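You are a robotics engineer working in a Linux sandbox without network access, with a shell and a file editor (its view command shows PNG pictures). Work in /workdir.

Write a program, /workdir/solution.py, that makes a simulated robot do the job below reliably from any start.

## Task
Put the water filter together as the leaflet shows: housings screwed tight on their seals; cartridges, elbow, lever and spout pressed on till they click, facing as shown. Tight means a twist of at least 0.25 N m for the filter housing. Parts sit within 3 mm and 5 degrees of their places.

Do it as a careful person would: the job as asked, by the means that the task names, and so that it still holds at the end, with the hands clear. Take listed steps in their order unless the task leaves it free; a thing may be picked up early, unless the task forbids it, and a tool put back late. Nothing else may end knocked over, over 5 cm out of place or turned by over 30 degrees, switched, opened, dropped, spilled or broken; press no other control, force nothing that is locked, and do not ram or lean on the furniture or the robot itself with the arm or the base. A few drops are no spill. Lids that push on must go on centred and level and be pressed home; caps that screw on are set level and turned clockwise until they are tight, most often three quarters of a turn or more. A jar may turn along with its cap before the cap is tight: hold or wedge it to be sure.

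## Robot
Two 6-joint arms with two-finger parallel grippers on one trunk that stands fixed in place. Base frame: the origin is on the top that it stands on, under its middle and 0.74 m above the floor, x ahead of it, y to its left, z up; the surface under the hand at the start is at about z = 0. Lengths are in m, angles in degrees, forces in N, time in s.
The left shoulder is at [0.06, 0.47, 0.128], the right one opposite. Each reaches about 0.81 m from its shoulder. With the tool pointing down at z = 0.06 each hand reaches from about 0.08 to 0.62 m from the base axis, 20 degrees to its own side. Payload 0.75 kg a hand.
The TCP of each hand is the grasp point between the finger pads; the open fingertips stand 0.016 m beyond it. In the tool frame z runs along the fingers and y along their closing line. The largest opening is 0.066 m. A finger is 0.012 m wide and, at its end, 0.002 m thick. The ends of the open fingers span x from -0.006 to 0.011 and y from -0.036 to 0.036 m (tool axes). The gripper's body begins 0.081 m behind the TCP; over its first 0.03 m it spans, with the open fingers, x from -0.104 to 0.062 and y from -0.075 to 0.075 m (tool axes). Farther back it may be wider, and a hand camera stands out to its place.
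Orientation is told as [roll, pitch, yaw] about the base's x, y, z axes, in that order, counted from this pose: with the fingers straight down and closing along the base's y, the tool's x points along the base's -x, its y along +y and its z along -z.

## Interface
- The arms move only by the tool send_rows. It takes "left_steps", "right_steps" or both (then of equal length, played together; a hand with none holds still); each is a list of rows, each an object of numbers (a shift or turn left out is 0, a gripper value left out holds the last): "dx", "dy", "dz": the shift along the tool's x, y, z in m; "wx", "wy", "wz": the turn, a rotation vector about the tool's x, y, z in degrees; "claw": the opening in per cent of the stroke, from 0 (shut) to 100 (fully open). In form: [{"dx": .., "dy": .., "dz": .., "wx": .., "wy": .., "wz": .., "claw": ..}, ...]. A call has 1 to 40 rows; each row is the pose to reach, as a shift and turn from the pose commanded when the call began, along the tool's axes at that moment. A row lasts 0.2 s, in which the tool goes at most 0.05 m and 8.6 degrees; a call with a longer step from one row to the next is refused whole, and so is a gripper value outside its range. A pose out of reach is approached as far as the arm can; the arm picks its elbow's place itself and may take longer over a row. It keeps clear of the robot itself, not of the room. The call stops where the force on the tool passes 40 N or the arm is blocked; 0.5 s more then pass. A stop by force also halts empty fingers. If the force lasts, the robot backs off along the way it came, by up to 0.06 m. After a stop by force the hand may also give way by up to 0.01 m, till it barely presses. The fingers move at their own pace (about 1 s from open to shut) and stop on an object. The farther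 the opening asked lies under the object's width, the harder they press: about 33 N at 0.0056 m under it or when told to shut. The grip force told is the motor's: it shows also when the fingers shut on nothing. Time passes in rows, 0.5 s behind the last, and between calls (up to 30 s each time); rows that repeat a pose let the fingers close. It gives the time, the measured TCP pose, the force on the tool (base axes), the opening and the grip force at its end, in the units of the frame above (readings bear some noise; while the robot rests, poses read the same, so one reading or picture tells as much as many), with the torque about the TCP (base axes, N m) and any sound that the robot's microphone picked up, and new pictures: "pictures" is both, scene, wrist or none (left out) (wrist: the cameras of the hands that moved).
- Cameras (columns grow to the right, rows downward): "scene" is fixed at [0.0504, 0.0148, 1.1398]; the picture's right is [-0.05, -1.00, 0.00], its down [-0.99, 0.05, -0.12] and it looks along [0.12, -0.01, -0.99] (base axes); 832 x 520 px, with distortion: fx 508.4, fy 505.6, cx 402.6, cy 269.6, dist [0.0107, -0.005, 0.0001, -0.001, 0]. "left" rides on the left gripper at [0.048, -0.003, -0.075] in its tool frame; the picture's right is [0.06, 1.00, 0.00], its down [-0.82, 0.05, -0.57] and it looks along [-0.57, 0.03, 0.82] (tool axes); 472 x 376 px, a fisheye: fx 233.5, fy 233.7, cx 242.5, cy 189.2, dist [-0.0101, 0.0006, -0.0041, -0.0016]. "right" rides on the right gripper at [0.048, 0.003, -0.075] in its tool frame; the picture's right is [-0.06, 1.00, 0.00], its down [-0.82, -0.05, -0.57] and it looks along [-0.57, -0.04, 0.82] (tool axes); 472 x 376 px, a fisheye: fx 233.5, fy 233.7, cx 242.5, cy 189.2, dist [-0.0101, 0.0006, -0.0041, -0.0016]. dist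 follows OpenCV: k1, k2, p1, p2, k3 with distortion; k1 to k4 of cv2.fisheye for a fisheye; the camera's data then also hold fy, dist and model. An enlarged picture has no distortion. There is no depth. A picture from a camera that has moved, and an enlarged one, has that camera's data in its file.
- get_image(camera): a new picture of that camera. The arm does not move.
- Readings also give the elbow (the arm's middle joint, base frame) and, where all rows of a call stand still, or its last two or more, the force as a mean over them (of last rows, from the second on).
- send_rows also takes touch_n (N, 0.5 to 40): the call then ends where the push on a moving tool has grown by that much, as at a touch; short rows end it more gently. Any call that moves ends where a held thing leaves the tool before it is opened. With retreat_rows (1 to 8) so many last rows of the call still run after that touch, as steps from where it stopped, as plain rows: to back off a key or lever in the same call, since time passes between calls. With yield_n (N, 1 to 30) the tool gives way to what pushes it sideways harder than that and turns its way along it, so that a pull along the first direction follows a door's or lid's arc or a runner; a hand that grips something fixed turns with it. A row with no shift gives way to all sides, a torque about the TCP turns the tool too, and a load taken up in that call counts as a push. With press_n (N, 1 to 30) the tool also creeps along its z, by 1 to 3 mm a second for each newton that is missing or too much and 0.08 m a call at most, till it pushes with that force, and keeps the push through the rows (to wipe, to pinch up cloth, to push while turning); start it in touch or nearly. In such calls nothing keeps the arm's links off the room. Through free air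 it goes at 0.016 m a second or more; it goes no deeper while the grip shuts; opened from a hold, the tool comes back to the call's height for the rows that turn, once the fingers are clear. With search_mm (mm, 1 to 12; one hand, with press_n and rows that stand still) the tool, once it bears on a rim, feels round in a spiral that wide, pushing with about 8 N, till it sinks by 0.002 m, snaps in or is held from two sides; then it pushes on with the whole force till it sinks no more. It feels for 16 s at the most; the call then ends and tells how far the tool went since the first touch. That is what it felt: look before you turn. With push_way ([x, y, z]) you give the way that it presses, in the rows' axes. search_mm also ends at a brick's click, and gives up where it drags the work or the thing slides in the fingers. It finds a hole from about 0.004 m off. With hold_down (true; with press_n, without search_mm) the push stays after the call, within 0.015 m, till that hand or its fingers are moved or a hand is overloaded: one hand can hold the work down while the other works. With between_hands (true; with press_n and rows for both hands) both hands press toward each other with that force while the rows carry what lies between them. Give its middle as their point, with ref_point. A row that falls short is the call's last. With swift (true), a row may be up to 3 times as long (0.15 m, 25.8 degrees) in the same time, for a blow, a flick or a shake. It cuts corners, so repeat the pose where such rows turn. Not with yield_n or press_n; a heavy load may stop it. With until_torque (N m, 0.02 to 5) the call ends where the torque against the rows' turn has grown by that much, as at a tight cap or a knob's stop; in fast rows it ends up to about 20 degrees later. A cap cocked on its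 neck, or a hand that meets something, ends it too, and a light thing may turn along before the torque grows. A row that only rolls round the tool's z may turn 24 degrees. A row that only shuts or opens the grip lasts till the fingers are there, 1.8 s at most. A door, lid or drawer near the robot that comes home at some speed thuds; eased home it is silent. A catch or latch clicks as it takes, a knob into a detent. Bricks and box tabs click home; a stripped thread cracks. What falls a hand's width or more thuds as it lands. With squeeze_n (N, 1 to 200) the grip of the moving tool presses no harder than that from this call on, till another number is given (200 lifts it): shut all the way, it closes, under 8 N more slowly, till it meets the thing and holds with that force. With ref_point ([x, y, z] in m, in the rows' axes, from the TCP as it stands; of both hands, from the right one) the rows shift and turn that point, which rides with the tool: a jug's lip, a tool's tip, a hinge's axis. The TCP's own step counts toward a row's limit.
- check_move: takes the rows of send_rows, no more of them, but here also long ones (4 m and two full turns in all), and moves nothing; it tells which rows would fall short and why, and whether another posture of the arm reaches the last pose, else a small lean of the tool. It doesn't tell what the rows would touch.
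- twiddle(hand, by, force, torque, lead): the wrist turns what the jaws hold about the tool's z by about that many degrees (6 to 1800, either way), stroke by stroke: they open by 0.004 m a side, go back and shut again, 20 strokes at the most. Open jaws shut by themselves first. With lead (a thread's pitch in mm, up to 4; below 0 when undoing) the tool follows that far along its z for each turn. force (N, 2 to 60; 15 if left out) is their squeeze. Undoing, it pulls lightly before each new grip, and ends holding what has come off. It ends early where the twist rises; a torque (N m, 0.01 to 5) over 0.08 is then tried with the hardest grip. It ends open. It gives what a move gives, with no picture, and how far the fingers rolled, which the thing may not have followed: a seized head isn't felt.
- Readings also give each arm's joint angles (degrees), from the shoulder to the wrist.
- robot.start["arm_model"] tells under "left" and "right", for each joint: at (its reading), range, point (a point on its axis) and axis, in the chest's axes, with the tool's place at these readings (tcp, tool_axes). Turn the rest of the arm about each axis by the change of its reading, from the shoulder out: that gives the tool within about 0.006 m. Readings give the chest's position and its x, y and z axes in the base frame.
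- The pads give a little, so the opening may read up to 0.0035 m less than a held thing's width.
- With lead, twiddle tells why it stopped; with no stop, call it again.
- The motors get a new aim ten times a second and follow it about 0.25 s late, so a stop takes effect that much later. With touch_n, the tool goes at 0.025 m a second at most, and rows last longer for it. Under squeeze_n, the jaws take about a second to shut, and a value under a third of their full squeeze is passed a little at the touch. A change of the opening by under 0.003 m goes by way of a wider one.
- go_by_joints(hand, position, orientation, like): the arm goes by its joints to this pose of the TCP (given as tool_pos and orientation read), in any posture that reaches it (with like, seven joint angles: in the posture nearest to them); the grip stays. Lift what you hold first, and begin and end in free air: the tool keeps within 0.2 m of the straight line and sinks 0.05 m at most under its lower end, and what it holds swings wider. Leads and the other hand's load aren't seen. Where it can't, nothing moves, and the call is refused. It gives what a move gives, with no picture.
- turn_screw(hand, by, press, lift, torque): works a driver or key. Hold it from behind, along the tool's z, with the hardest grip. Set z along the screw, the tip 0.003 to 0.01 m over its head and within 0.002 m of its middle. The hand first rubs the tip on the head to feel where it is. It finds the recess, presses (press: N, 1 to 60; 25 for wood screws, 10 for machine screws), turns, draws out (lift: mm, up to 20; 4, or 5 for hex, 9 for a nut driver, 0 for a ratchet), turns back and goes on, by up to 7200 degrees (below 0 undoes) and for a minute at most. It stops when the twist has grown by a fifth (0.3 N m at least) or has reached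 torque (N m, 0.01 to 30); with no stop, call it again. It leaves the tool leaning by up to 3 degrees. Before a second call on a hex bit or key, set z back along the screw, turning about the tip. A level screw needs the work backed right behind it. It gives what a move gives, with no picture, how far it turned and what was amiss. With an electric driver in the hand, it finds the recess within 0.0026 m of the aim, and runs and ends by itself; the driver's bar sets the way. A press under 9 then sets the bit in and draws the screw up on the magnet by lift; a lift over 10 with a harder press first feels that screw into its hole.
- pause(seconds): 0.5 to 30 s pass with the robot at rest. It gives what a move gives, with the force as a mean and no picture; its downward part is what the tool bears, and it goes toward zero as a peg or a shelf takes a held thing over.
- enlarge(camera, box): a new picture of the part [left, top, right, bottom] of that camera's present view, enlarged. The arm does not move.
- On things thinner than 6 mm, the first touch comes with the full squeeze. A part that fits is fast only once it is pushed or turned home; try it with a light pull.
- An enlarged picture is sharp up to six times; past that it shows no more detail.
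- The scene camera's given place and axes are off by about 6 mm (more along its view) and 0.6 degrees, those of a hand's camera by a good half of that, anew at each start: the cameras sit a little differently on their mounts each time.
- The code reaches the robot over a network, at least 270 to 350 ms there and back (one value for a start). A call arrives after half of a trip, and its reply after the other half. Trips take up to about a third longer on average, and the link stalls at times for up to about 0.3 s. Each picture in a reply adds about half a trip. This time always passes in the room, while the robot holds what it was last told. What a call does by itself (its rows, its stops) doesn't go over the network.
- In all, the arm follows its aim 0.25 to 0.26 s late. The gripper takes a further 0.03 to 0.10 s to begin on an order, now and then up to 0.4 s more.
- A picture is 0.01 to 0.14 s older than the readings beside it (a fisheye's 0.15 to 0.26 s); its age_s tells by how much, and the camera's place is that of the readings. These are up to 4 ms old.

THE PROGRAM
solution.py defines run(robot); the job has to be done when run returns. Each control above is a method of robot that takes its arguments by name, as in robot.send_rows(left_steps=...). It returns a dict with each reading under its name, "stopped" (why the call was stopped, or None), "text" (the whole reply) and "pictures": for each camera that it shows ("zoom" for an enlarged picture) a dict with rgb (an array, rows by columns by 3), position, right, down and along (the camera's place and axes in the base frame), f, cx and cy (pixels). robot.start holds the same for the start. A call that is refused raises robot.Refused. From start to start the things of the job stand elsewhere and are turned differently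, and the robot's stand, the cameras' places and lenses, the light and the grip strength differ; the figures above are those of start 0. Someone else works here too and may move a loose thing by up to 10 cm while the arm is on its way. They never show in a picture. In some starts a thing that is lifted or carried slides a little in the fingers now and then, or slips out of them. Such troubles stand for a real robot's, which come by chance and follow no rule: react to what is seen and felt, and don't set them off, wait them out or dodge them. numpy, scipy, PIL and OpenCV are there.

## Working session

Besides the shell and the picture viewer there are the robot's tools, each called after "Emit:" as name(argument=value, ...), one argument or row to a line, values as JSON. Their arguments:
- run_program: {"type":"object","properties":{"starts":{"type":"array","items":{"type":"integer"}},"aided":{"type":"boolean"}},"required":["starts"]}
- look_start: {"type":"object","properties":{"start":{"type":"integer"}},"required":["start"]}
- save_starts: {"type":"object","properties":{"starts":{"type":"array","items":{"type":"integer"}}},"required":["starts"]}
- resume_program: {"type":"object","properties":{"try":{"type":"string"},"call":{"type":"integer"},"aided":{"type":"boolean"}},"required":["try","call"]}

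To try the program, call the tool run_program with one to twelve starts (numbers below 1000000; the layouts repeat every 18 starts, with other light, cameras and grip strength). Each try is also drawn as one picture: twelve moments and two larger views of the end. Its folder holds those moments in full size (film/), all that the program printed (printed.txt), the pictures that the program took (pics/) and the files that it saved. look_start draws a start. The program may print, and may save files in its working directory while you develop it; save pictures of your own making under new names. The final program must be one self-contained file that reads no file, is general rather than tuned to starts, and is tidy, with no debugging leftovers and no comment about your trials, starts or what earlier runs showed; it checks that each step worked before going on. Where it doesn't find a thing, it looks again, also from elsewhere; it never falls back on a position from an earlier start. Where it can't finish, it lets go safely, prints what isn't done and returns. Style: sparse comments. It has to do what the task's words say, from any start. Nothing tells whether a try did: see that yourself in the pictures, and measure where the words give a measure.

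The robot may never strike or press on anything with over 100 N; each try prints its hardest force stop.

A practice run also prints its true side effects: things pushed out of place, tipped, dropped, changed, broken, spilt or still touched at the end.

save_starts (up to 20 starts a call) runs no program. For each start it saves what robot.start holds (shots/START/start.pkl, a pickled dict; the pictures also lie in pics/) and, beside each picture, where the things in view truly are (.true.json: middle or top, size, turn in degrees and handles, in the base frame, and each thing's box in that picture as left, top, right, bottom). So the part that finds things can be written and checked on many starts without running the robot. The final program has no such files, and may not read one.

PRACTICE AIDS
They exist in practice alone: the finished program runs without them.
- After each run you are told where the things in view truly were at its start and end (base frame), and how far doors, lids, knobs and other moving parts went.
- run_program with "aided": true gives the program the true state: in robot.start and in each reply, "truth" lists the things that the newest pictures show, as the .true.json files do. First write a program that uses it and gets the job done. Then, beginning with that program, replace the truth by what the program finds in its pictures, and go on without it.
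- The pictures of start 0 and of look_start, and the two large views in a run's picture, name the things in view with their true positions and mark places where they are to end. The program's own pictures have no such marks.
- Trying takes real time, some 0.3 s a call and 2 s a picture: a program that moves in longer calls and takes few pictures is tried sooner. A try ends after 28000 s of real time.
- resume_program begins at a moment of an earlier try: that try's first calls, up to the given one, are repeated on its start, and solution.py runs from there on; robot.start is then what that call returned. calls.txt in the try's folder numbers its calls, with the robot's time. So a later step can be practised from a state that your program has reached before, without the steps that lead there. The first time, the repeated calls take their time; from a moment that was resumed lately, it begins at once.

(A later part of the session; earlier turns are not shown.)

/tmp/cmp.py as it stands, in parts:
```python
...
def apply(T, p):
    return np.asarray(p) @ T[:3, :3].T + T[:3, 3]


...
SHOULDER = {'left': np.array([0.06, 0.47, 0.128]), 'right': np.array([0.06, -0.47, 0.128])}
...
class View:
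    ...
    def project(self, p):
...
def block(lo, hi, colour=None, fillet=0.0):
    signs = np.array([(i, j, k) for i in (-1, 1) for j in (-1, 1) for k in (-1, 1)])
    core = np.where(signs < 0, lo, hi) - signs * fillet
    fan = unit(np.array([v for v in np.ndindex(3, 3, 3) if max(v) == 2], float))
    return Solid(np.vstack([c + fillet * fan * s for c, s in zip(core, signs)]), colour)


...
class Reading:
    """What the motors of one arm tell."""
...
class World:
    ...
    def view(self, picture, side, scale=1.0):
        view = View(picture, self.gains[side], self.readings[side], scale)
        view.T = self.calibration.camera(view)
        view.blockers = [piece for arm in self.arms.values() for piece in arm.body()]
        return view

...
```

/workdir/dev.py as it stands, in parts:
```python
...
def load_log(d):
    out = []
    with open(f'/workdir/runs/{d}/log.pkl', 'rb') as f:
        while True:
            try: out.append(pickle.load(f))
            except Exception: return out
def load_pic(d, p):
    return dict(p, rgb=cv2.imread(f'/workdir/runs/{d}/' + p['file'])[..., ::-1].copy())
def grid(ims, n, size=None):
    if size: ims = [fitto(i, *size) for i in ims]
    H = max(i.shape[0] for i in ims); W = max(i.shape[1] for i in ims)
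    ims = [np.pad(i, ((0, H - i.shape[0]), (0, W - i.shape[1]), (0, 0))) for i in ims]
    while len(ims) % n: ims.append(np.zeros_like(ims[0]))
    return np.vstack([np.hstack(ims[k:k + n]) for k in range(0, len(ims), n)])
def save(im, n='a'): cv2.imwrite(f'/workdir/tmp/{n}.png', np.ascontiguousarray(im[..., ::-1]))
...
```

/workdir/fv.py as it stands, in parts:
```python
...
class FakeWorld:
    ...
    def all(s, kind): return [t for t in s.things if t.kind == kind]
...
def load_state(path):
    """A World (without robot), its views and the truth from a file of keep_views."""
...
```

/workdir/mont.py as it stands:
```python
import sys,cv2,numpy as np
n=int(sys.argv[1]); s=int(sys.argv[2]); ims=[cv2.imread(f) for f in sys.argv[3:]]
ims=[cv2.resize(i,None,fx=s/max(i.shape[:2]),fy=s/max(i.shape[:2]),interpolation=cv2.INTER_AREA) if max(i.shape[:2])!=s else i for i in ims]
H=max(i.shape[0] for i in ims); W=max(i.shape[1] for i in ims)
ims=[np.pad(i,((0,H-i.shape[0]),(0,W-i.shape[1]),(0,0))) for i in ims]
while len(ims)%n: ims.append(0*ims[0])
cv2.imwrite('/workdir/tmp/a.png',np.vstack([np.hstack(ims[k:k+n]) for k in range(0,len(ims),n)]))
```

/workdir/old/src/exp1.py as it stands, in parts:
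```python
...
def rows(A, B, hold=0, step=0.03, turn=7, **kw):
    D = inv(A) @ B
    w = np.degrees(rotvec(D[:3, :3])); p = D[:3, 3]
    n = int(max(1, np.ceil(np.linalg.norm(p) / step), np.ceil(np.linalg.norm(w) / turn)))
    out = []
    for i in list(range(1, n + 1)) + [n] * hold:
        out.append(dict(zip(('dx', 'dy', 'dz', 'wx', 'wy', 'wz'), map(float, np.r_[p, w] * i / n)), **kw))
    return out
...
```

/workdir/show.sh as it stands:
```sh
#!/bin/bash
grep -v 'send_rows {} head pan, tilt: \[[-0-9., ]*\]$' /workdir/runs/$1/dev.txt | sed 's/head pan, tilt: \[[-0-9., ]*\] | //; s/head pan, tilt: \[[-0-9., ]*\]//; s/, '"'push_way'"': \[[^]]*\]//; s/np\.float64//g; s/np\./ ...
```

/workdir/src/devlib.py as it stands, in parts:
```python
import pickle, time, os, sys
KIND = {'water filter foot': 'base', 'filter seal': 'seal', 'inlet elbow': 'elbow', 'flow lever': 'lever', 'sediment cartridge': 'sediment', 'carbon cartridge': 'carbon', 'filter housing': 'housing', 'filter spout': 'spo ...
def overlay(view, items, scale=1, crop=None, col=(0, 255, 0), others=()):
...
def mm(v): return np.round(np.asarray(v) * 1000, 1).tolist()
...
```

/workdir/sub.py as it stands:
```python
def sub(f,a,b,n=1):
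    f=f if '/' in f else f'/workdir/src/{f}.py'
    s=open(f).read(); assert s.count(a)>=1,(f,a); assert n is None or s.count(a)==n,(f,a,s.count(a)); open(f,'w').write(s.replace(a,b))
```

```bash
cd /workdir && echo == 42; ./show.sh 022_start42 | sed -n '/DONE carbon/,/DONE second housing/p' | grep -vE 'review|sweep|base |turn ' | cut -c1-170 | head -75; echo == 53; ./show.sh 022_start53 | sed -n '/DONE lever/,/DONE sediment/p' | grep -vE 'review|sweep|base ' | cut -c1-170 | head -40
```

```text
== 42
[365 704s] DONE carbon cartridge
[365 704s] PLAN first housing left True 0.62 row 13 lean 45 45 yaw 0
[370 721s]   sight housing 0.88 303 [-0.2,-0.3,-0.4] [0.3,-0.8,1.3] est-true [-11.0,2.2,-0.7] yaw -0.1/-106 tilt 0.5/0
[375 727s]   sight housing 0.92 307 [-0.5,-0.0,-0.3] [0.2,0.2,-1.3] est-true [-11.5,2.1,-0.9] yaw -1.4/-106 tilt 0.2/0
[378 734s]   width 56.5
[385 745s]   measure 1 1 ['0.96/53','0.94/226'] [2.4,1.4,0.4] [1.2,-1.3,-0.3] est-true [-10.1,3.2,-0.2] yaw 33.5/-71 tilt 1.6/0
[392 752s]   measure 1 1 ['0.98/59','0.91/226'] [-0.6,0.8,-0.4] [0.4,-0.1,0.1] est-true [-11.1,2.6,-0.5] yaw 33.5/-71 tilt 0.2/2
[397 762s]   hover [-1.7,-0.7,117.6] [-0.3,0.3,-0.4]
[398 766s]   lowered [-1.5,-1.0,96.5] [-0.2,0.2,0.2] F [-5,7,-4] T [-0.22,-0.22,-0.15] []
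[407 775s]   measure 1 1 ['0.89/86','0.94/227'] [-1.3,-2.5,0.5] [-1.0,0.8,0.7] est-true [-11.1,2.7,-0.1] yaw 34.4/-71 tilt 1.3/2
[409 781s]   hover [0.3,-0.1,21.2] [-0.2,0.1,0.0]
[410 783s]   lowered [0.4,-0.7,13.8] [-0.3,-0.1,0.2] F [2,-3,5] T [0.17,0.19,0.11] []
[415 786s]   measure 1 1 ['0.88/86','0.93/226'] [-0.2,-0.4,1.0] [-0.4,0.0,0.2] est-true [-11.5,1.8,-0.2] yaw 34.4/-71 tilt 0.1/0
[416 790s]   hover [-0.2,-0.2,21.0] [0.0,-0.2,-0.1]
[417 793s]   lowered [1.1,-0.9,14.2] [-0.3,-0.2,0.2] F [1,-2,4] T [0.28,0.08,0.15] []
[422 796s]   measure 1 1 ['0.87/86','0.93/227'] [-0.6,-0.8,-0.1] [-0.3,0.2,0.4] est-true [-11.7,1.6,-0.2] yaw 34.7/-71 tilt 0.2/1
[427 806s]   hover [2.3,0.6,20.6] [0.4,0.1,0.1]
[428 808s]   lowered [1.8,-0.3,13.1] [-0.1,-0.0,0.1] F [1,-2,5] T [0.25,0.17,0.16] []
[433 811s]   measure 1 1 ['0.85/85','0.93/227'] [-0.1,-0.1,0.1] [-0.0,0.0,0.1] est-true [-12.3,1.6,-0.3] yaw 35.0/-71 tilt 0.6/1
[437 820s]   hover [-2.0,1.2,21.0] [-0.1,0.0,-0.0]
[438 823s]   lowered [-0.1,1.2,13.1] [-0.4,-0.2,0.4] F [2,-2,5] T [0.2,0.18,0.12] []
[443 826s]   measure 1 1 ['0.91/85','0.93/227'] [0.2,0.2,0.1] [0.1,-0.0,0.0] est-true [-11.4,1.7,-1.0] yaw 35.2/-71 tilt 0.4/1
[452 837s]   measure 1 1 ['0.86/84','0.93/226'] [-0.1,0.2,-0.9] [0.3,0.1,0.3] est-true [-11.5,1.4,-0.8] yaw 35.5/-71 tilt 0.8/1
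[454 843s]   hover [0.1,-1.4,21.3] [0.0,-0.1,-0.0]
[455 846s]   lowered [1.7,-1.7,14.0] [-0.2,-0.4,-0.2] F [2,-4,4] T [0.2,0.18,0.15] []
[460 849s]   measure 1 1 ['0.87/87','0.94/226'] [0.4,0.3,0.7] [-0.1,-0.3,0.1] est-true [-11.4,2.3,-0.7] yaw 35.8/-70 tilt 0.5/0
[463 856s]   hover [0.8,2.4,20.6] [0.1,0.0,0.0]
[464 859s]   lowered [0.7,1.4,13.2] [-0.4,-0.2,0.1] F [2,-2,5] T [0.2,0.19,0.17] []
[469 862s]   measure 1 1 ['0.91/87','0.96/227'] [0.3,0.6,-0.1] [0.1,0.0,-0.1] est-true [-11.4,2.0,-0.7] yaw 35.9/-70 tilt 0.3/1
[472 869s]   hover [-1.4,-0.6,21.1] [0.2,-0.0,0.0]
[473 872s]   lowered [-0.4,-2.0,13.5] [-0.2,-0.3,-0.1] F [1,-3,4] T [0.22,0.23,0.18] []
[474 874s] TROUBLE the housing does not go in
[486 909s] PLAN first housing left True 1.55 row 13 lean 47 45 yaw -0
[492 920s]   measure 1 1 ['0.99/63','0.92/225'] [2.2,1.9,-1.1] [1.0,-0.9,0.1] est-true [-11.6,3.2,-0.5] yaw -24.4/-130 tilt 2.0/1
[501 931s]   measure 1 1 ['0.96/74','0.92/225'] [0.2,0.0,0.3] [0.0,-0.1,0.1] est-true [-10.7,3.4,0.0] yaw -24.2/-130 tilt 0.3/1
[506 942s]   hover [-0.6,-0.0,117.7] [0.4,0.1,-0.4]
[507 944s]   lowered [1.9,1.0,93.3] [0.6,0.3,0.0] F [19,-16,5] T [0.26,0.17,-0.19] []
[516 953s]   measure 1 1 ['0.89/129','0.94/216'] [-0.8,-1.5,-0.0] [-0.6,0.7,0.4] est-true [-11.8,3.3,-0.7] yaw -23.9/-130 tilt 0.9/1
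[518 959s]   hover [0.5,0.2,20.6] [0.1,-0.3,-0.0]
[519 961s]   lowered [2.2,1.6,13.8] [-0.0,-0.5,0.1] F [2,-2,4] T [0.19,0.17,-0.18] []
[524 964s]   measure 1 1 ['0.90/125','0.92/218'] [-0.7,-0.2,0.7] [-0.2,0.2,0.1] est-true [-11.9,2.7,-0.2] yaw -23.5/-130 tilt 0.2/0
[529 974s]   hover [-0.5,0.5,20.6] [-0.1,0.0,0.0]
[530 977s]   lowered [0.9,0.1,11.2] [-0.1,-0.3,-0.1] F [-5,5,0] T [-0.16,-0.08,0.18] []
[531 979s]   down [0.6,-0.5,9.5] [-0.2,-0.3,-0.2] F [4,1,14] T [0.34,0.24,-0.38] []
[537 983s]   check first housing ['0.85/140','0.91/332'] 8.5 tilt 0.1 yaw 62.7 TRUE mid [-50.5,29.7,117.0] yaw -43 tilt 0
[537 983s] STROKE right 7 -120 5.8
[541 996s]   sight housing 0.87 275 [1.5,1.9,1.9] [0.1,0.3,-2.4] est-true [-10.4,4.8,1.2] yaw -26.4/-130 tilt 0.3/0
[549 1007s]   sight housing 0.96 276 [-0.4,-1.3,-0.7] [-0.0,0.0,0.8] est-true [-10.8,3.6,0.6] yaw -25.6/-130 tilt 0.3/0
[554 1018s]   width 38.9
[555 1025s]   turned 120 2.2 0.47
[560 1037s]   width 38.9
[561 1045s]   turned 240 4.3 0.52
[567 1058s]   width 38.7
[568 1064s]   turned 360 6.2 0.54
[572 1074s]   width 38.3
[573 1081s]   turned 480 8.4 0.55
[578 1093s]   width 55.9
[578 1093s] TROUBLE the fingers missed the housing
[593 1128s] STROKE left 7 -90 6.3
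[596 1133s]   sight housing 0.88 272 [-3.4,1.1,4.6] [0.2,-0.2,2.1] est-true [-10.7,2.2,-0.5] yaw -143.0/-148 tilt 0.2/0
[602 1141s]   sight housing 0.91 277 [-0.1,-0.0,0.7] [-0.1,-0.1,1.3] est-true [-10.8,2.1,0.1] yaw -141.7/-148 tilt 0.3/0
[607 1150s]   width 38.4
[608 1155s]   turned 90 0.7 0.47
[613 1166s]   width 38.1
[614 1172s]   turned 180 1.4 0.49
[618 1181s]   width 38.4
[619 1188s]   turned 270 2.2 0.48
[623 1197s]   width 37.7
[624 1203s]   turned 360 3.1 0.49
[629 1214s]   width 38.0
[630 1220s]   turned 450 3.5 0.5
[635 1230s]   width 37.6
[636 1238s]   turned 540 4.2 0.49
[639 1246s]   width 38.2
[640 1252s]   turned 630 4.9 0.49
== 53
[283 563s] DONE lever
[283 563s] PLAN sediment cartridge left True 0.16 row 6 lean 1 0 yaw 0
[288 575s]   sight sediment 0.87 341 [1.4,-3.9,0.1] [-1.2,0.5,7.4] est-true [-6.3,-2.6,1.1] yaw 10.5/-140 tilt 1.0/0
[294 583s]   sight sediment 0.89 358 [0.5,0.1,-0.5] [-0.2,0.1,2.9] est-true [-5.8,-2.6,0.7] yaw 13.4/-140 tilt 1.2/0
[298 590s]   width 35.4
[305 602s]   measure 1 1 ['0.94/92','0.68/204'] [1.8,-1.2,-0.1] [-0.0,-1.4,0.4] est-true [-3.6,-3.0,0.0] yaw -63.0/144 tilt 1.9/2
[311 608s]   measure 1 2 ['0.95/88','0.73/65'] [0.3,0.8,-25.9] [0.3,-0.0,0.0] est-true [-3.5,-2.7,-25.0] yaw -63.0/144 tilt 0.2/0
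[315 617s]   hover [-0.8,0.0,17.5] [-0.0,-0.1,0.2]
[316 620s]   lowered [0.3,-0.4,4.3] [0.1,-0.1,-0.1] F [1,-4,5] T [0.21,0.16,0.01] []
[317 622s]   press 2 [1.1,1.7,-3.7] [0.5,-0.1,-0.2] F [0,-4,4] T [0.23,0.08,0.02] []
[318 624s]   press 5 [-0.5,3.0,-7.0] [0.7,-0.0,-0.1] F [5,-11,0] T [-0.08,-0.07,-0.07] []
[318 624s] TROUBLE the sediment does not click
[329 653s] PLAN sediment cartridge left True 1.16 row 6 lean 47 0 yaw 0
[335 664s]   measure -1 1 ['0.62/82','0.73/108'] [-0.5,0.2,1.6] [-0.1,-0.2,-0.1] est-true [-2.5,-1.5,-24.8] yaw 26.8/-126 tilt 1.8/2
[342 673s]   measure 1 1 ['0.71/111','0.61/107'] [0.0,0.6,7.7] [0.2,-0.1,-0.2] est-true [-3.0,-2.2,-17.3] yaw 26.6/-126 tilt 0.2/0
[343 680s]   hover [0.7,-0.2,16.7] [0.1,-0.0,0.1]
[344 682s]   lowered [-1.0,0.8,3.8] [0.3,-0.1,-0.3] F [1,-3,5] T [0.24,0.15,-0.02] []
[345 684s]   press 2 [-1.2,2.5,-6.0] [0.7,0.1,-0.3] F [-2,6,0] T [-0.13,-0.05,0.04] []
[345 684s] TROUBLE the sediment does not click
[355 709s] PLAN sediment cartridge left True 3.16 row 6 lean 47 0 yaw 0
[361 720s]   measure -1 1 ['0.70/79','0.70/100'] [-0.1,-0.1,-11.0] [-0.0,0.1,-0.0] est-true [-2.4,-0.8,-27.7] yaw 26.9/-126 tilt 1.7/2
[370 732s]   measure -1 1 ['0.66/81','0.57/113'] [-0.6,-0.5,-3.1] [-0.6,-0.0,-0.2] est-true [-3.2,-2.3,-30.3] yaw 26.8/-126 tilt 1.0/0
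[371 738s]   hover [0.3,0.4,16.0] [0.0,-0.0,-0.1]
[372 740s]   lowered [1.4,-1.2,5.9] [0.1,-0.2,0.0] F [2,-3,5] T [0.19,0.17,-0.02] []
[373 742s]   press 2 [1.1,2.5,-6.1] [0.6,-0.1,-0.0] F [1,-3,4] T [0.23,0.17,0.02] []
[373 742s] TROUBLE the sediment does not click
[383 768s] PLAN sediment cartridge left False 2.13 row 6 lean 47 0 yaw 19
[388 786s] PLAN sediment cartridge left True 0.15 row 5 lean 15 15 yaw -0
[392 792s]   sight sediment 1.0 150 [-1.4,1.1,2.5] [-0.0,-0.1,0.5] est-true [-5.9,1.1,0.2] yaw 76.5/-73 tilt 0.3/0
[396 796s]   sight sediment 1.0 150 [-0.0,0.6,0.1] [0.9,0.1,0.1] est-true [-5.9,1.7,0.3] yaw 76.6/-73 tilt 0.7/0
[401 805s]   width 35.6
[408 817s]   measure 1 1 ['0.98/102','0.85/138'] [-1.0,-1.3,1.1] [-1.2,0.2,-0.0] est-true [-3.6,-1.0,0.0] yaw 26.5/-124 tilt 1.5/2
[417 827s]   measure 1 1 ['0.99/97','0.84/138'] [0.3,0.0,0.1] [-0.1,-0.1,-0.2] est-true [-3.5,-0.6,-0.9] yaw 26.3/-124 tilt 0.3/0
[419 832s]   hover [-0.5,-0.2,17.5] [0.0,-0.0,-0.0]
[420 835s]   lowered [1.3,-1.2,8.3] [-0.5,-0.2,-0.2] F [1,-2,7] T [0.44,0.2,-0.03] []
[421 837s]   press 2 [1.1,-1.0,4.4] [-0.5,-0.2,-0.1] F [1,0,12] T [0.47,0.16,-0.09] []
[422 838s]   press 5 [0.9,-1.2,3.3] [-0.3,-0.2,0.1] F [1,-1,15] T [0.45,0.28,-0.09] []
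[423 840s] send_rows {} heard: snap
[423 840s]   press 8 [1.0,-0.9,0.0] [-0.1,-0.2,0.1] F [-1,3,12] T [-0.26,0.06,0.01] ['snap']
[429 844s]   check sediment cartridge ['0.96/105','0.86/31'] -0.4 tilt 0.1 yaw 88.6 TRUE mid [-49.9,29.9,98.0] yaw -60 tilt 0
```

```bash
cd /workdir && cat > t25.py <<'E'
import sys
from dev import *
run, a, b = sys.argv[1], int(sys.argv[2]), int(sys.argv[3])
log = load_log(run)
for n in range(a, b + 1):
    d = log[n]
    if d['call'] == 'send_rows':
        side = 'left' if 'left_steps' in d['args'] else 'right'; rows = d['args'][side + '_steps']
        print(n, '%.0f' % d['t'], side, len(rows), {k: round(v * (1000 if k[0] == 'd' else 1), 1) for k, v in rows[-1].items()}, mm(d[side + '_tool_pos']), d[side + '_orientation'], 'F', d[side + '_wrist_force'], 'w', d[side + '_gripper_width'], 'q', d[side + '_joint angles'], str(d['stopped'])[:20])
    else:
        print(n, '%.0f' % d['t'], d['call'], [(KIND[t['name']], t['centre'], t['yaw']) for t in d.get('truth') or [] if KIND[t['name']] in sys.argv[4:]] if d['call'] == 'get_image' else '')
E
python t25.py 022_start44 130 140 tray seal | cut -c1-330; python t25.py 022_start53 112 123 tray seal | cut -c1-330; python - <<'E'
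from dev import *
for r in (37, 40, 44, 48, 53, 47, 45):
    last = None; out = []
    for n, d in enumerate(load_log(f'022_start{r}')):
        if d['pics']:
            for t in d.get('truth') or []:
                if t['name'] == 'grey cartridge tray':
                    if last is None or np.linalg.norm(np.subtract(t['centre'], last)) > 0.0015: out.append((n, t['centre'][:2], t['yaw'])); last = t['centre']
    print(r, out)
E
```

```text
130 313 left 15 {'dx': 25.4, 'dy': 371.3, 'dz': -6.7, 'wx': -5.8, 'wy': -1.2, 'wz': 37.7} [271.8, 440.7, 100.5] [0.3, -3.6, -45.7] F [8.1, -2.2, 0.9] w 0.0661 q [6.0, -24.2, 0.0, 139.1, 2.3, 62.2, -40.8] None
37 [(0, [0.345, 0.425], -90.0), (144, [0.349, 0.432], -85.0)]
40 [(0, [0.275, 0.314], -92.0), (91, [0.274, 0.316], -93.0), (175, [0.267, 0.311], -94.0)]
44 [(0, [0.347, 0.392], -88.0), (168, [0.35, 0.406], -81.0), (238, [0.339, 0.401], -80.0)]
48 [(0, [0.321, 0.251], -87.0), (78, [0.316, 0.258], -84.0)]
53 [(0, [0.295, 0.275], -90.0), (195, [0.292, 0.282], -91.0)]
47 [(0, [0.34, 0.372], -90.0), (84, [0.336, 0.373], -89.0)]
45 [(0, [0.275, 0.319], -84.0)]Traceback (most recent call last):
  File "/workdir/t25.py", line 11, in <module>
    print(n, '%.0f' % d['t'], d['call'], [(KIND[t['name']], t['centre'], t['yaw']) for t in d.get('truth') or [] if KIND[t['name']] in sys.argv[4:]] if d['call'] == 'get_image' else '')
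                      ~^^^^^
KeyError: 't'
Traceback (most recent call last):
  File "/workdir/t25.py", line 11, in <module>
    print(n, '%.0f' % d['t'], d['call'], [(KIND[t['name']], t['centre'], t['yaw']) for t in d.get('truth') or [] if KIND[t['name']] in sys.argv[4:]] if d['call'] == 'get_image' else '')
                      ~^^^^^
KeyError: 't'
```

```bash
cd /workdir && sed -i "s/print(n, '%.0f' % d\['t'\], d\['call'\]/print(n, d['call']/" t25.py; python t25.py 022_start44 130 140 tray seal | cut -c1-330; python t25.py 022_start53 112 123 tray seal | cut -c1-330; python t25.py 022_start48 66 80 tray seal | cut -c1-330
```

```text
130 313 left 15 {'dx': 25.4, 'dy': 371.3, 'dz': -6.7, 'wx': -5.8, 'wy': -1.2, 'wz': 37.7} [271.8, 440.7, 100.5] [0.3, -3.6, -45.7] F [8.1, -2.2, 0.9] w 0.0661 q [6.0, -24.2, 0.0, 139.1, 2.3, 62.2, -40.8] None
131 get_image [('seal', [0.271, 0.445, 0.015], 92.0), ('seal', [0.246, 0.081, 0.034], 53.0), ('tray', [0.347, 0.392, 0.01], -88.0), ('tray', [0.32, -0.281, 0.01], -83.0)]
132 enlarge 
133 317 left 8 {'dx': 4.8, 'dy': -2.2, 'dz': 50.9, 'wx': 0.6, 'wy': 1.6, 'wz': -0.9} [272.9, 442.0, 54.6] [0.2, -3.0, -45.3] F [0.8, -0.5, 5.1] w 0.0661 q [5.9, -17.8, 0.0, 144.2, 2.2, 51.3, -40.8] None
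134 318 left 1 {'claw': 100.0} [272.7, 442.0, 54.4] [0.1, -2.9, -45.4] F [0.8, 0.3, 4.8] w 0.0661 q [5.9, -17.8, 0.0, 144.3, 2.2, 51.3, -40.8] None
135 get_image [('seal', [0.271, 0.445, 0.015], 92.0), ('seal', [0.246, 0.081, 0.034], 53.0), ('tray', [0.347, 0.392, 0.01], -88.0), ('tray', [0.32, -0.281, 0.01], -83.0)]
136 enlarge 
137 321 left 6 {'dx': 1.7, 'dy': 0.2, 'dz': 29.5, 'wx': 0.1, 'wy': -0.1, 'wz': -0.9} [273.7, 442.7, 29.1] [0.2, -2.9, -44.9] F [-3.9, 1.0, 33.8] w 0.0661 q [5.8, -13.4, 0.0, 146.6, 2.3, 44.5, -40.8] None
138 322 left 3 {'dx': 0.4, 'dy': -1.2, 'dz': 2.6, 'wx': -0.0, 'wy': -0.1, 'wz': -0.3} [273.8, 442.5, 29.3] [0.4, -2.7, -44.9] F [-5.0, 4.0, 20.2] w 0.0661 q [6.1, -13.5, 0.0, 146.6, 1.9, 44.5, -40.2] stopped in row 3 (le
139 325 left 8 {'dx': -6.3, 'dy': 2.5, 'dz': -47.5, 'wx': -0.9, 'wy': -1.5, 'wz': 0.3} [275.7, 441.6, 71.7] [0.3, -3.4, -45.2] F [0.8, 0.1, -7.9] w 0.0661 q [5.8, -19.9, 0.0, 142.0, 2.3, 55.2, -40.8] None
140 329 left 14 {'dx': -57.8, 'dy': 4.8, 'dz': -347.9, 'wx': -14.3, 'wy': -44.9, 'wz': -28.2} [301.6, 418.8, 422.3] [0.9, -50.1, -15.1] F [2.7, 2.7, -5.8] w 0.0661 q [8.8, -42.5, 0.0, 100.0, 4.1, 72.6, -5.3] None
112 get_image [('seal', [0.22, 0.33, 0.015], 90.0), ('seal', [0.204, 0.038, 0.034], 74.0), ('tray', [0.295, 0.275, 0.01], -90.0), ('tray', [0.288, -0.376, 0.01], -105.0)]
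113 enlarge 
114 268 left 8 {'dx': -4.5, 'dy': -0.1, 'dz': 50.0, 'wx': 1.8, 'wy': 0.4, 'wz': -2.3} [218.8, 321.6, 56.5] [1.3, 1.7, -135.1] F [1.4, -1.6, 6.1] w 0.066 q [44.7, -16.9, 0.0, 142.9, -2.1, 52.7, -89.2] None
115 270 left 3 {'dx': 0.4, 'dy': -2.1, 'dz': 0.5, 'wx': 0.5, 'wy': 0.2, 'wz': -0.2} [218.5, 322.3, 56.3] [1.2, 2.1, -134.5] F [2.0, 0.7, 3.4] w 0.066 q [45.0, -16.9, 0.0, 142.9, -2.7, 52.8, -87.9] None
116 271 left 1 {'claw': 100.0} [218.2, 322.5, 56.1] [1.1, 2.1, -134.5] F [1.1, 0.1, 3.7] w 0.066 q [45.0, -16.8, 0.0, 143.0, -2.7, 52.8, -87.9] None
117 get_image [('seal', [0.22, 0.33, 0.015], 90.0), ('seal', [0.204, 0.038, 0.034], 74.0), ('tray', [0.295, 0.275, 0.01], -90.0), ('tray', [0.288, -0.376, 0.01], -105.0)]
118 enlarge 
119 274 left 7 {'dx': -1.4, 'dy': 1.8, 'dz': 29.4, 'wx': -0.7, 'wy': -0.3, 'wz': -0.9} [218.5, 320.7, 28.6] [1.7, 2.0, -133.9] F [-0.5, -1.1, 29.1] w 0.066 q [45.2, -12.5, 0.0, 145.7, -2.9, 45.1, -86.8] None
120 276 left 3 {'dx': 0.7, 'dy': -1.3, 'dz': 2.1, 'wx': 0.2, 'wy': -0.1, 'wz': 0.2} [218.6, 320.9, 28.5] [1.7, 1.5, -133.9] F [-5.0, 0.9, 35.7] w 0.066 q [44.7, -12.5, 0.0, 145.8, -2.2, 45.1, -87.8] None
121 277 left 3 {'dx': -0.1, 'dy': -1.3, 'dz': 2.0, 'wx': 0.2, 'wy': 0.2, 'wz': 0.4} [218.7, 321.0, 28.8] [1.8, 1.5, -133.9] F [-0.6, 0.8, 7.0] w 0.066 q [44.6, -12.6, 0.0, 145.8, -2.2, 45.1, -87.8] stopped in row 3 (le
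122 279 left 8 {'dx': 2.1, 'dy': 5.9, 'dz': -47.6, 'wx': -1.7, 'wy': 0.2, 'wz': -0.4} [219.7, 321.4, 70.7] [2.2, 1.6, -133.8] F [-0.5, -0.1, -8.8] w 0.066 q [44.4, -19.3, 0.0, 141.6, -2.0, 55.5, -88.3] None
123 284 left 21 {'dx': 139.7, 'dy': 5.9, 'dz': -344.5, 'wx': -49.4, 'wy': -24.5, 'wz': -113.3} [304.8, 422.6, 417.4] [2.2, -48.5, -13.5] F [1.4, -2.7, -8.4] w 0.066 q [11.7, -41.8, 0.0, 100.0, -0.9, 73.3, -1.0] None
66 enlarge 
67 195 left 8 {'dx': -3.4, 'dy': -0.3, 'dz': 46.6, 'wx': 0.7, 'wy': 1.2, 'wz': -0.1} [252.0, 199.2, 59.9] [2.0, 1.4, 45.2] F [0.7, -1.7, 5.4] w 0.0661 q [53.6, 5.1, 0.0, 117.6, 2.1, 59.1, 97.6] None
68 196 left 3 {'dx': -0.9, 'dy': 0.7, 'dz': 1.6, 'wx': -0.1, 'wy': 0.2, 'wz': -0.1} [251.9, 200.5, 58.0] [2.0, 1.8, 45.2] F [-0.2, -0.7, 5.0] w 0.0661 q [53.3, 5.1, 0.0, 118.1, 2.5, 58.6, 97.1] None
69 198 left 1 {'claw': 100.0} [251.8, 200.7, 57.7] [2.1, 1.8, 45.2] F [-0.6, -0.7, 3.9] w 0.0661 q [53.3, 5.1, 0.0, 118.1, 2.5, 58.6, 97.1] None
70 get_image [('seal', [0.243, 0.302, 0.015], 93.0), ('seal', [0.249, 0.192, 0.015], 93.0), ('tray', [0.321, 0.251, 0.01], -87.0), ('tray', [0.345, -0.405, 0.01], -90.0)]
71 enlarge 
72 201 left 6 {'dx': -0.2, 'dy': -2.1, 'dz': 28.0, 'wx': 0.2, 'wy': -0.1, 'wz': -0.7} [253.3, 199.3, 29.3] [1.6, 1.6, 45.9] F [0.6, 0.5, 4.7] w 0.0661 q [53.4, 8.4, 0.0, 120.2, 2.4, 52.8, 97.8] None
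73 202 left 3 {'dx': -0.1, 'dy': 1.8, 'dz': 0.9, 'wx': -0.5, 'wy': 0.1, 'wz': 0.1} [251.6, 200.4, 28.3] [2.1, 1.7, 45.9] F [-0.4, 0.0, 3.2] w 0.0661 q [53.4, 8.5, 0.0, 120.3, 2.6, 53.0, 97.7] None
74 204 left 1 {'claw': 0.0} [251.6, 200.7, 28.1] [2.1, 1.7, 44.9] F [0.7, -0.8, 6.7] w 0.0577 q [53.4, 8.5, 0.0, 120.3, 2.5, 52.9, 96.7] None
75 206 left 7 {'dx': 3.5, 'dy': -2.6, 'dz': -53.5, 'wx': 2.3, 'wy': 0.2, 'wz': 1.0} [250.3, 200.5, 67.2] [2.2, 1.9, 45.3] F [0.6, -0.1, -7.5] w 0.0576 q [53.4, 4.0, 0.0, 117.4, 2.5, 60.5, 97.4] None
76 210 left 16 {'dx': 99.0, 'dy': -196.2, 'dz': -13.8, 'wx': -1.0, 'wy': -0.7, 'wz': 5.9} [320.3, -9.7, 93.9] [2.0, 1.4, 39.1] F [-10.4, 18.4, -2.7] w 0.0576 q [60.9, 44.3, 0.0, 47.2, 1.8, 90.2, 99.9] None
77 214 right 15 {'dx': 91.6, 'dy': 155.8, 'dz': 185.9, 'wx': -60.4, 'wy': 9.0, 'wz': -52.4} [333.9, -250.8, 226.7] [6.6, -40.8, 89.6] F [0.3, -0.6, 3.9] w 0.0657 q [16.8, -8.5, 0.0, 109.4, 42.1, 77.1, -84.3] None
78 get_image [('seal', [0.236, 0.305, 0.015], 96.0), ('seal', [0.317, -0.019, 0.079], 90.0), ('tray', [0.345, -0.405, 0.01], -90.0), ('tray', [0.316, 0.258, 0.01], -84.0)]
79 enlarge 
80 get_image [('seal', [0.236, 0.305, 0.015], 96.0), ('seal', [0.317, -0.02, 0.079], 90.0), ('tray', [0.345, -0.405, 0.01], -90.0), ('tray', [0.316, 0.258, 0.01], -84.0)]
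```

```bash
cd /workdir && python - <<'E'
import fv
from fv import *
ims=[]
for run, n, st in (('022_start44', 136, 'state0139'), ('022_start53', 118, 'state0122')):
    w, _, e = load_state(f'runs/{run}/{st}.pkl')
    log = load_log(run)
    for side in SHOULDER: w.readings[side] = Reading(side, log[n-2])
    p = load_pic(run, log[n]['pics']['zoom']); w.gains['left'] = np.ones(3)
    v = w.view(p, 'left'); v.blockers = []
    print([t.kind for t in w.things])
    seal = [t for t in w.all('seal') if t.seat is None][0]
    im = overlay(v, [(t.model, t.T) for t in w.all('rails')] + [(seal.model, seal.T)])
    w.readings['left'] = Reading('left', log[n+1]); T = w.arms['left'].T
    for s in (-1, 1):
        uv = v.project(apply(T, np.array([[-2, s*33, 16], [8.4, s*33, 16]])/1000)); print(mm(apply(T, [0, s*.033, .016])))
        cv2.line(im, tuple(np.int32(uv[0])), tuple(np.int32(uv[1])), (255, 255, 0), 2)
    ims.append(im)
save(grid(ims, 2, (760, 760)))
E
```

```text
['base', 'leaflet', 'tray', 'tray', 'housing', 'housing', 'carbon', 'seal', 'rails', 'seal', 'lever', 'sediment', 'spout', 'elbow']
[242.1, 421.4, 12.6]
[287.7, 469.2, 12.2]
['base', 'leaflet', 'tray', 'tray', 'housing', 'housing', 'carbon', 'seal', 'rails', 'seal', 'lever', 'sediment', 'spout', 'elbow']
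[188.3, 345.6, 13.1]
[237.9, 302.0, 13.3]
```

View /workdir/tmp/a.png

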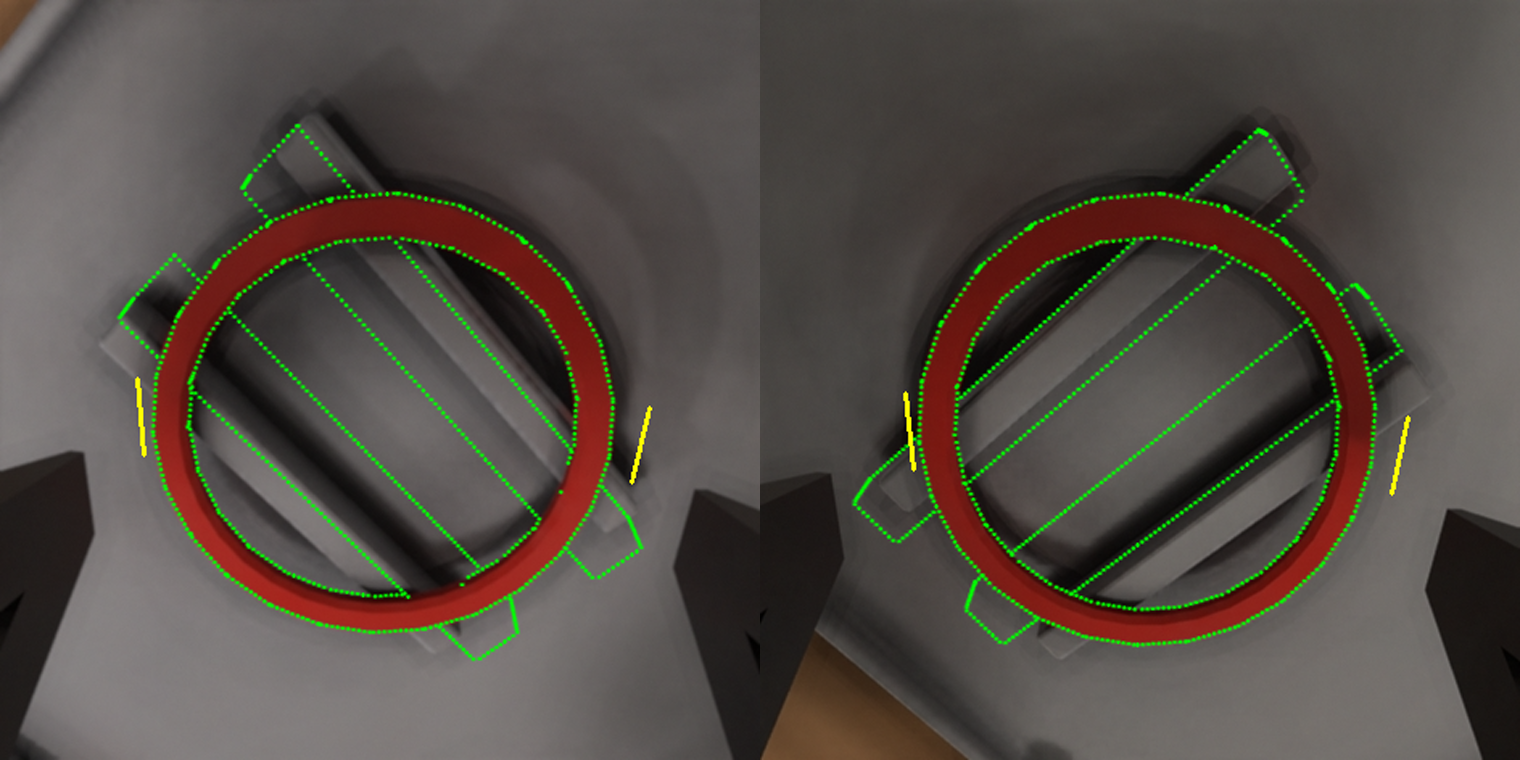

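```bash
cd /workdir && python - <<'E'
from sub import sub
sub('parts', "block([x - 4, -110, 4], [x + 4, -40, 13], 'grey') for x in (-66, -44, 44, 66)", "block([x - 5, -112, 4], [x + 5, -38, 13], 'grey') for x in (-71, -39, 39, 71)")
E
ls runs/022_start53/o03{0,1}*measure*; python mont.py 4 480 runs/022_start53/o0306_measure*.jpg runs/022_start53/o0312_measure*.jpg runs/022_start37/o0260_measure*.jpg runs/022_start37/o0266_measure*.jpg; ./show.sh 022_start40 | sed -n '/DONE carbon/,/DONE first housing/p' | grep -E 'turn|STROKE|check|TROUBLE|stopped' | cut -c1-150
```

```text
runs/022_start53/o0306_measure0.jpg
runs/022_start53/o0306_measure1.jpg
runs/022_start53/o0312_measure0.jpg
runs/022_start53/o0312_measure1.jpg
[419 782s]   check first housing ['0.65/160','0.98/331'] 8.4 tilt 0.2 yaw 133.4 TRUE mid [-50.1,30.3,117.0] yaw 29 tilt 0
[419 782s] STROKE left 7 -135 4.5
[435 816s]   turn -135 False F [-13,11,0] T [-0.39,0.05,0.19] []
[435 816s]   turned 135 0.0 0.47
[439 833s]   turn -135 False F [-12,11,0] T [-0.16,-0.18,0.2] []
[439 833s]   turned 270 0.5 0.46
[443 849s]   turn -135 False F [-12,10,1] T [-0.36,-0.29,0.2] []
[443 849s]   turned 405 1.1 0.46
[447 866s]   turn -135 False F [-12,11,1] T [-0.15,-0.2,0.21] []
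[447 866s]   turned 540 1.4 0.47
[452 871s]   check first housing ['0.89/264'] 5.6 tilt 0.3 yaw 0.3 TRUE mid [-50.1,30.3,113.0] yaw -147 tilt 0
[452 871s] TROUBLE the housing is not tight on its seal
[465 901s] STROKE right 7 -120 4.8
[476 925s]   turn -120 False F [-5,-18,0] T [0.2,-0.2,0.22] []
[476 925s]   turned 120 0.9 0.47
[481 941s]   turn -120 False F [-5,-18,0] T [0.34,0.03,0.27] []
[481 941s]   turned 240 1.5 0.49
[485 956s]   turn -120 False F [-5,-16,0] T [0.15,0.1,0.19] []
[485 956s]   turned 360 2.4 0.52
[489 971s]   turn -120 False F [-6,-20,0] T [0.37,-0.32,0.22] []
[489 971s]   turned 480 3.1 0.49
[493 986s] send_rows {'until_torque': 0.35} stopped in row 22 (right hand): the torque grew by the amount asked; the commanded pose is now the measure
[493 986s]   turn -97 True F [2,11,9] T [-0.56,-0.05,-0.61] []
[494 988s]   turn -105 False F [-3,-16,-2] T [0.12,0.03,0.88] []
[495 990s]   turn -113 False F [-5,-20,-3] T [0.28,0.04,0.81] []
[495 990s]   turned 593 3.4 0.49
[500 996s]   check first housing ['0.93/269'] -0.6 tilt 0.1 yaw -112.4 TRUE mid [-50.1,30.3,108.0] yaw 5 tilt 0
```

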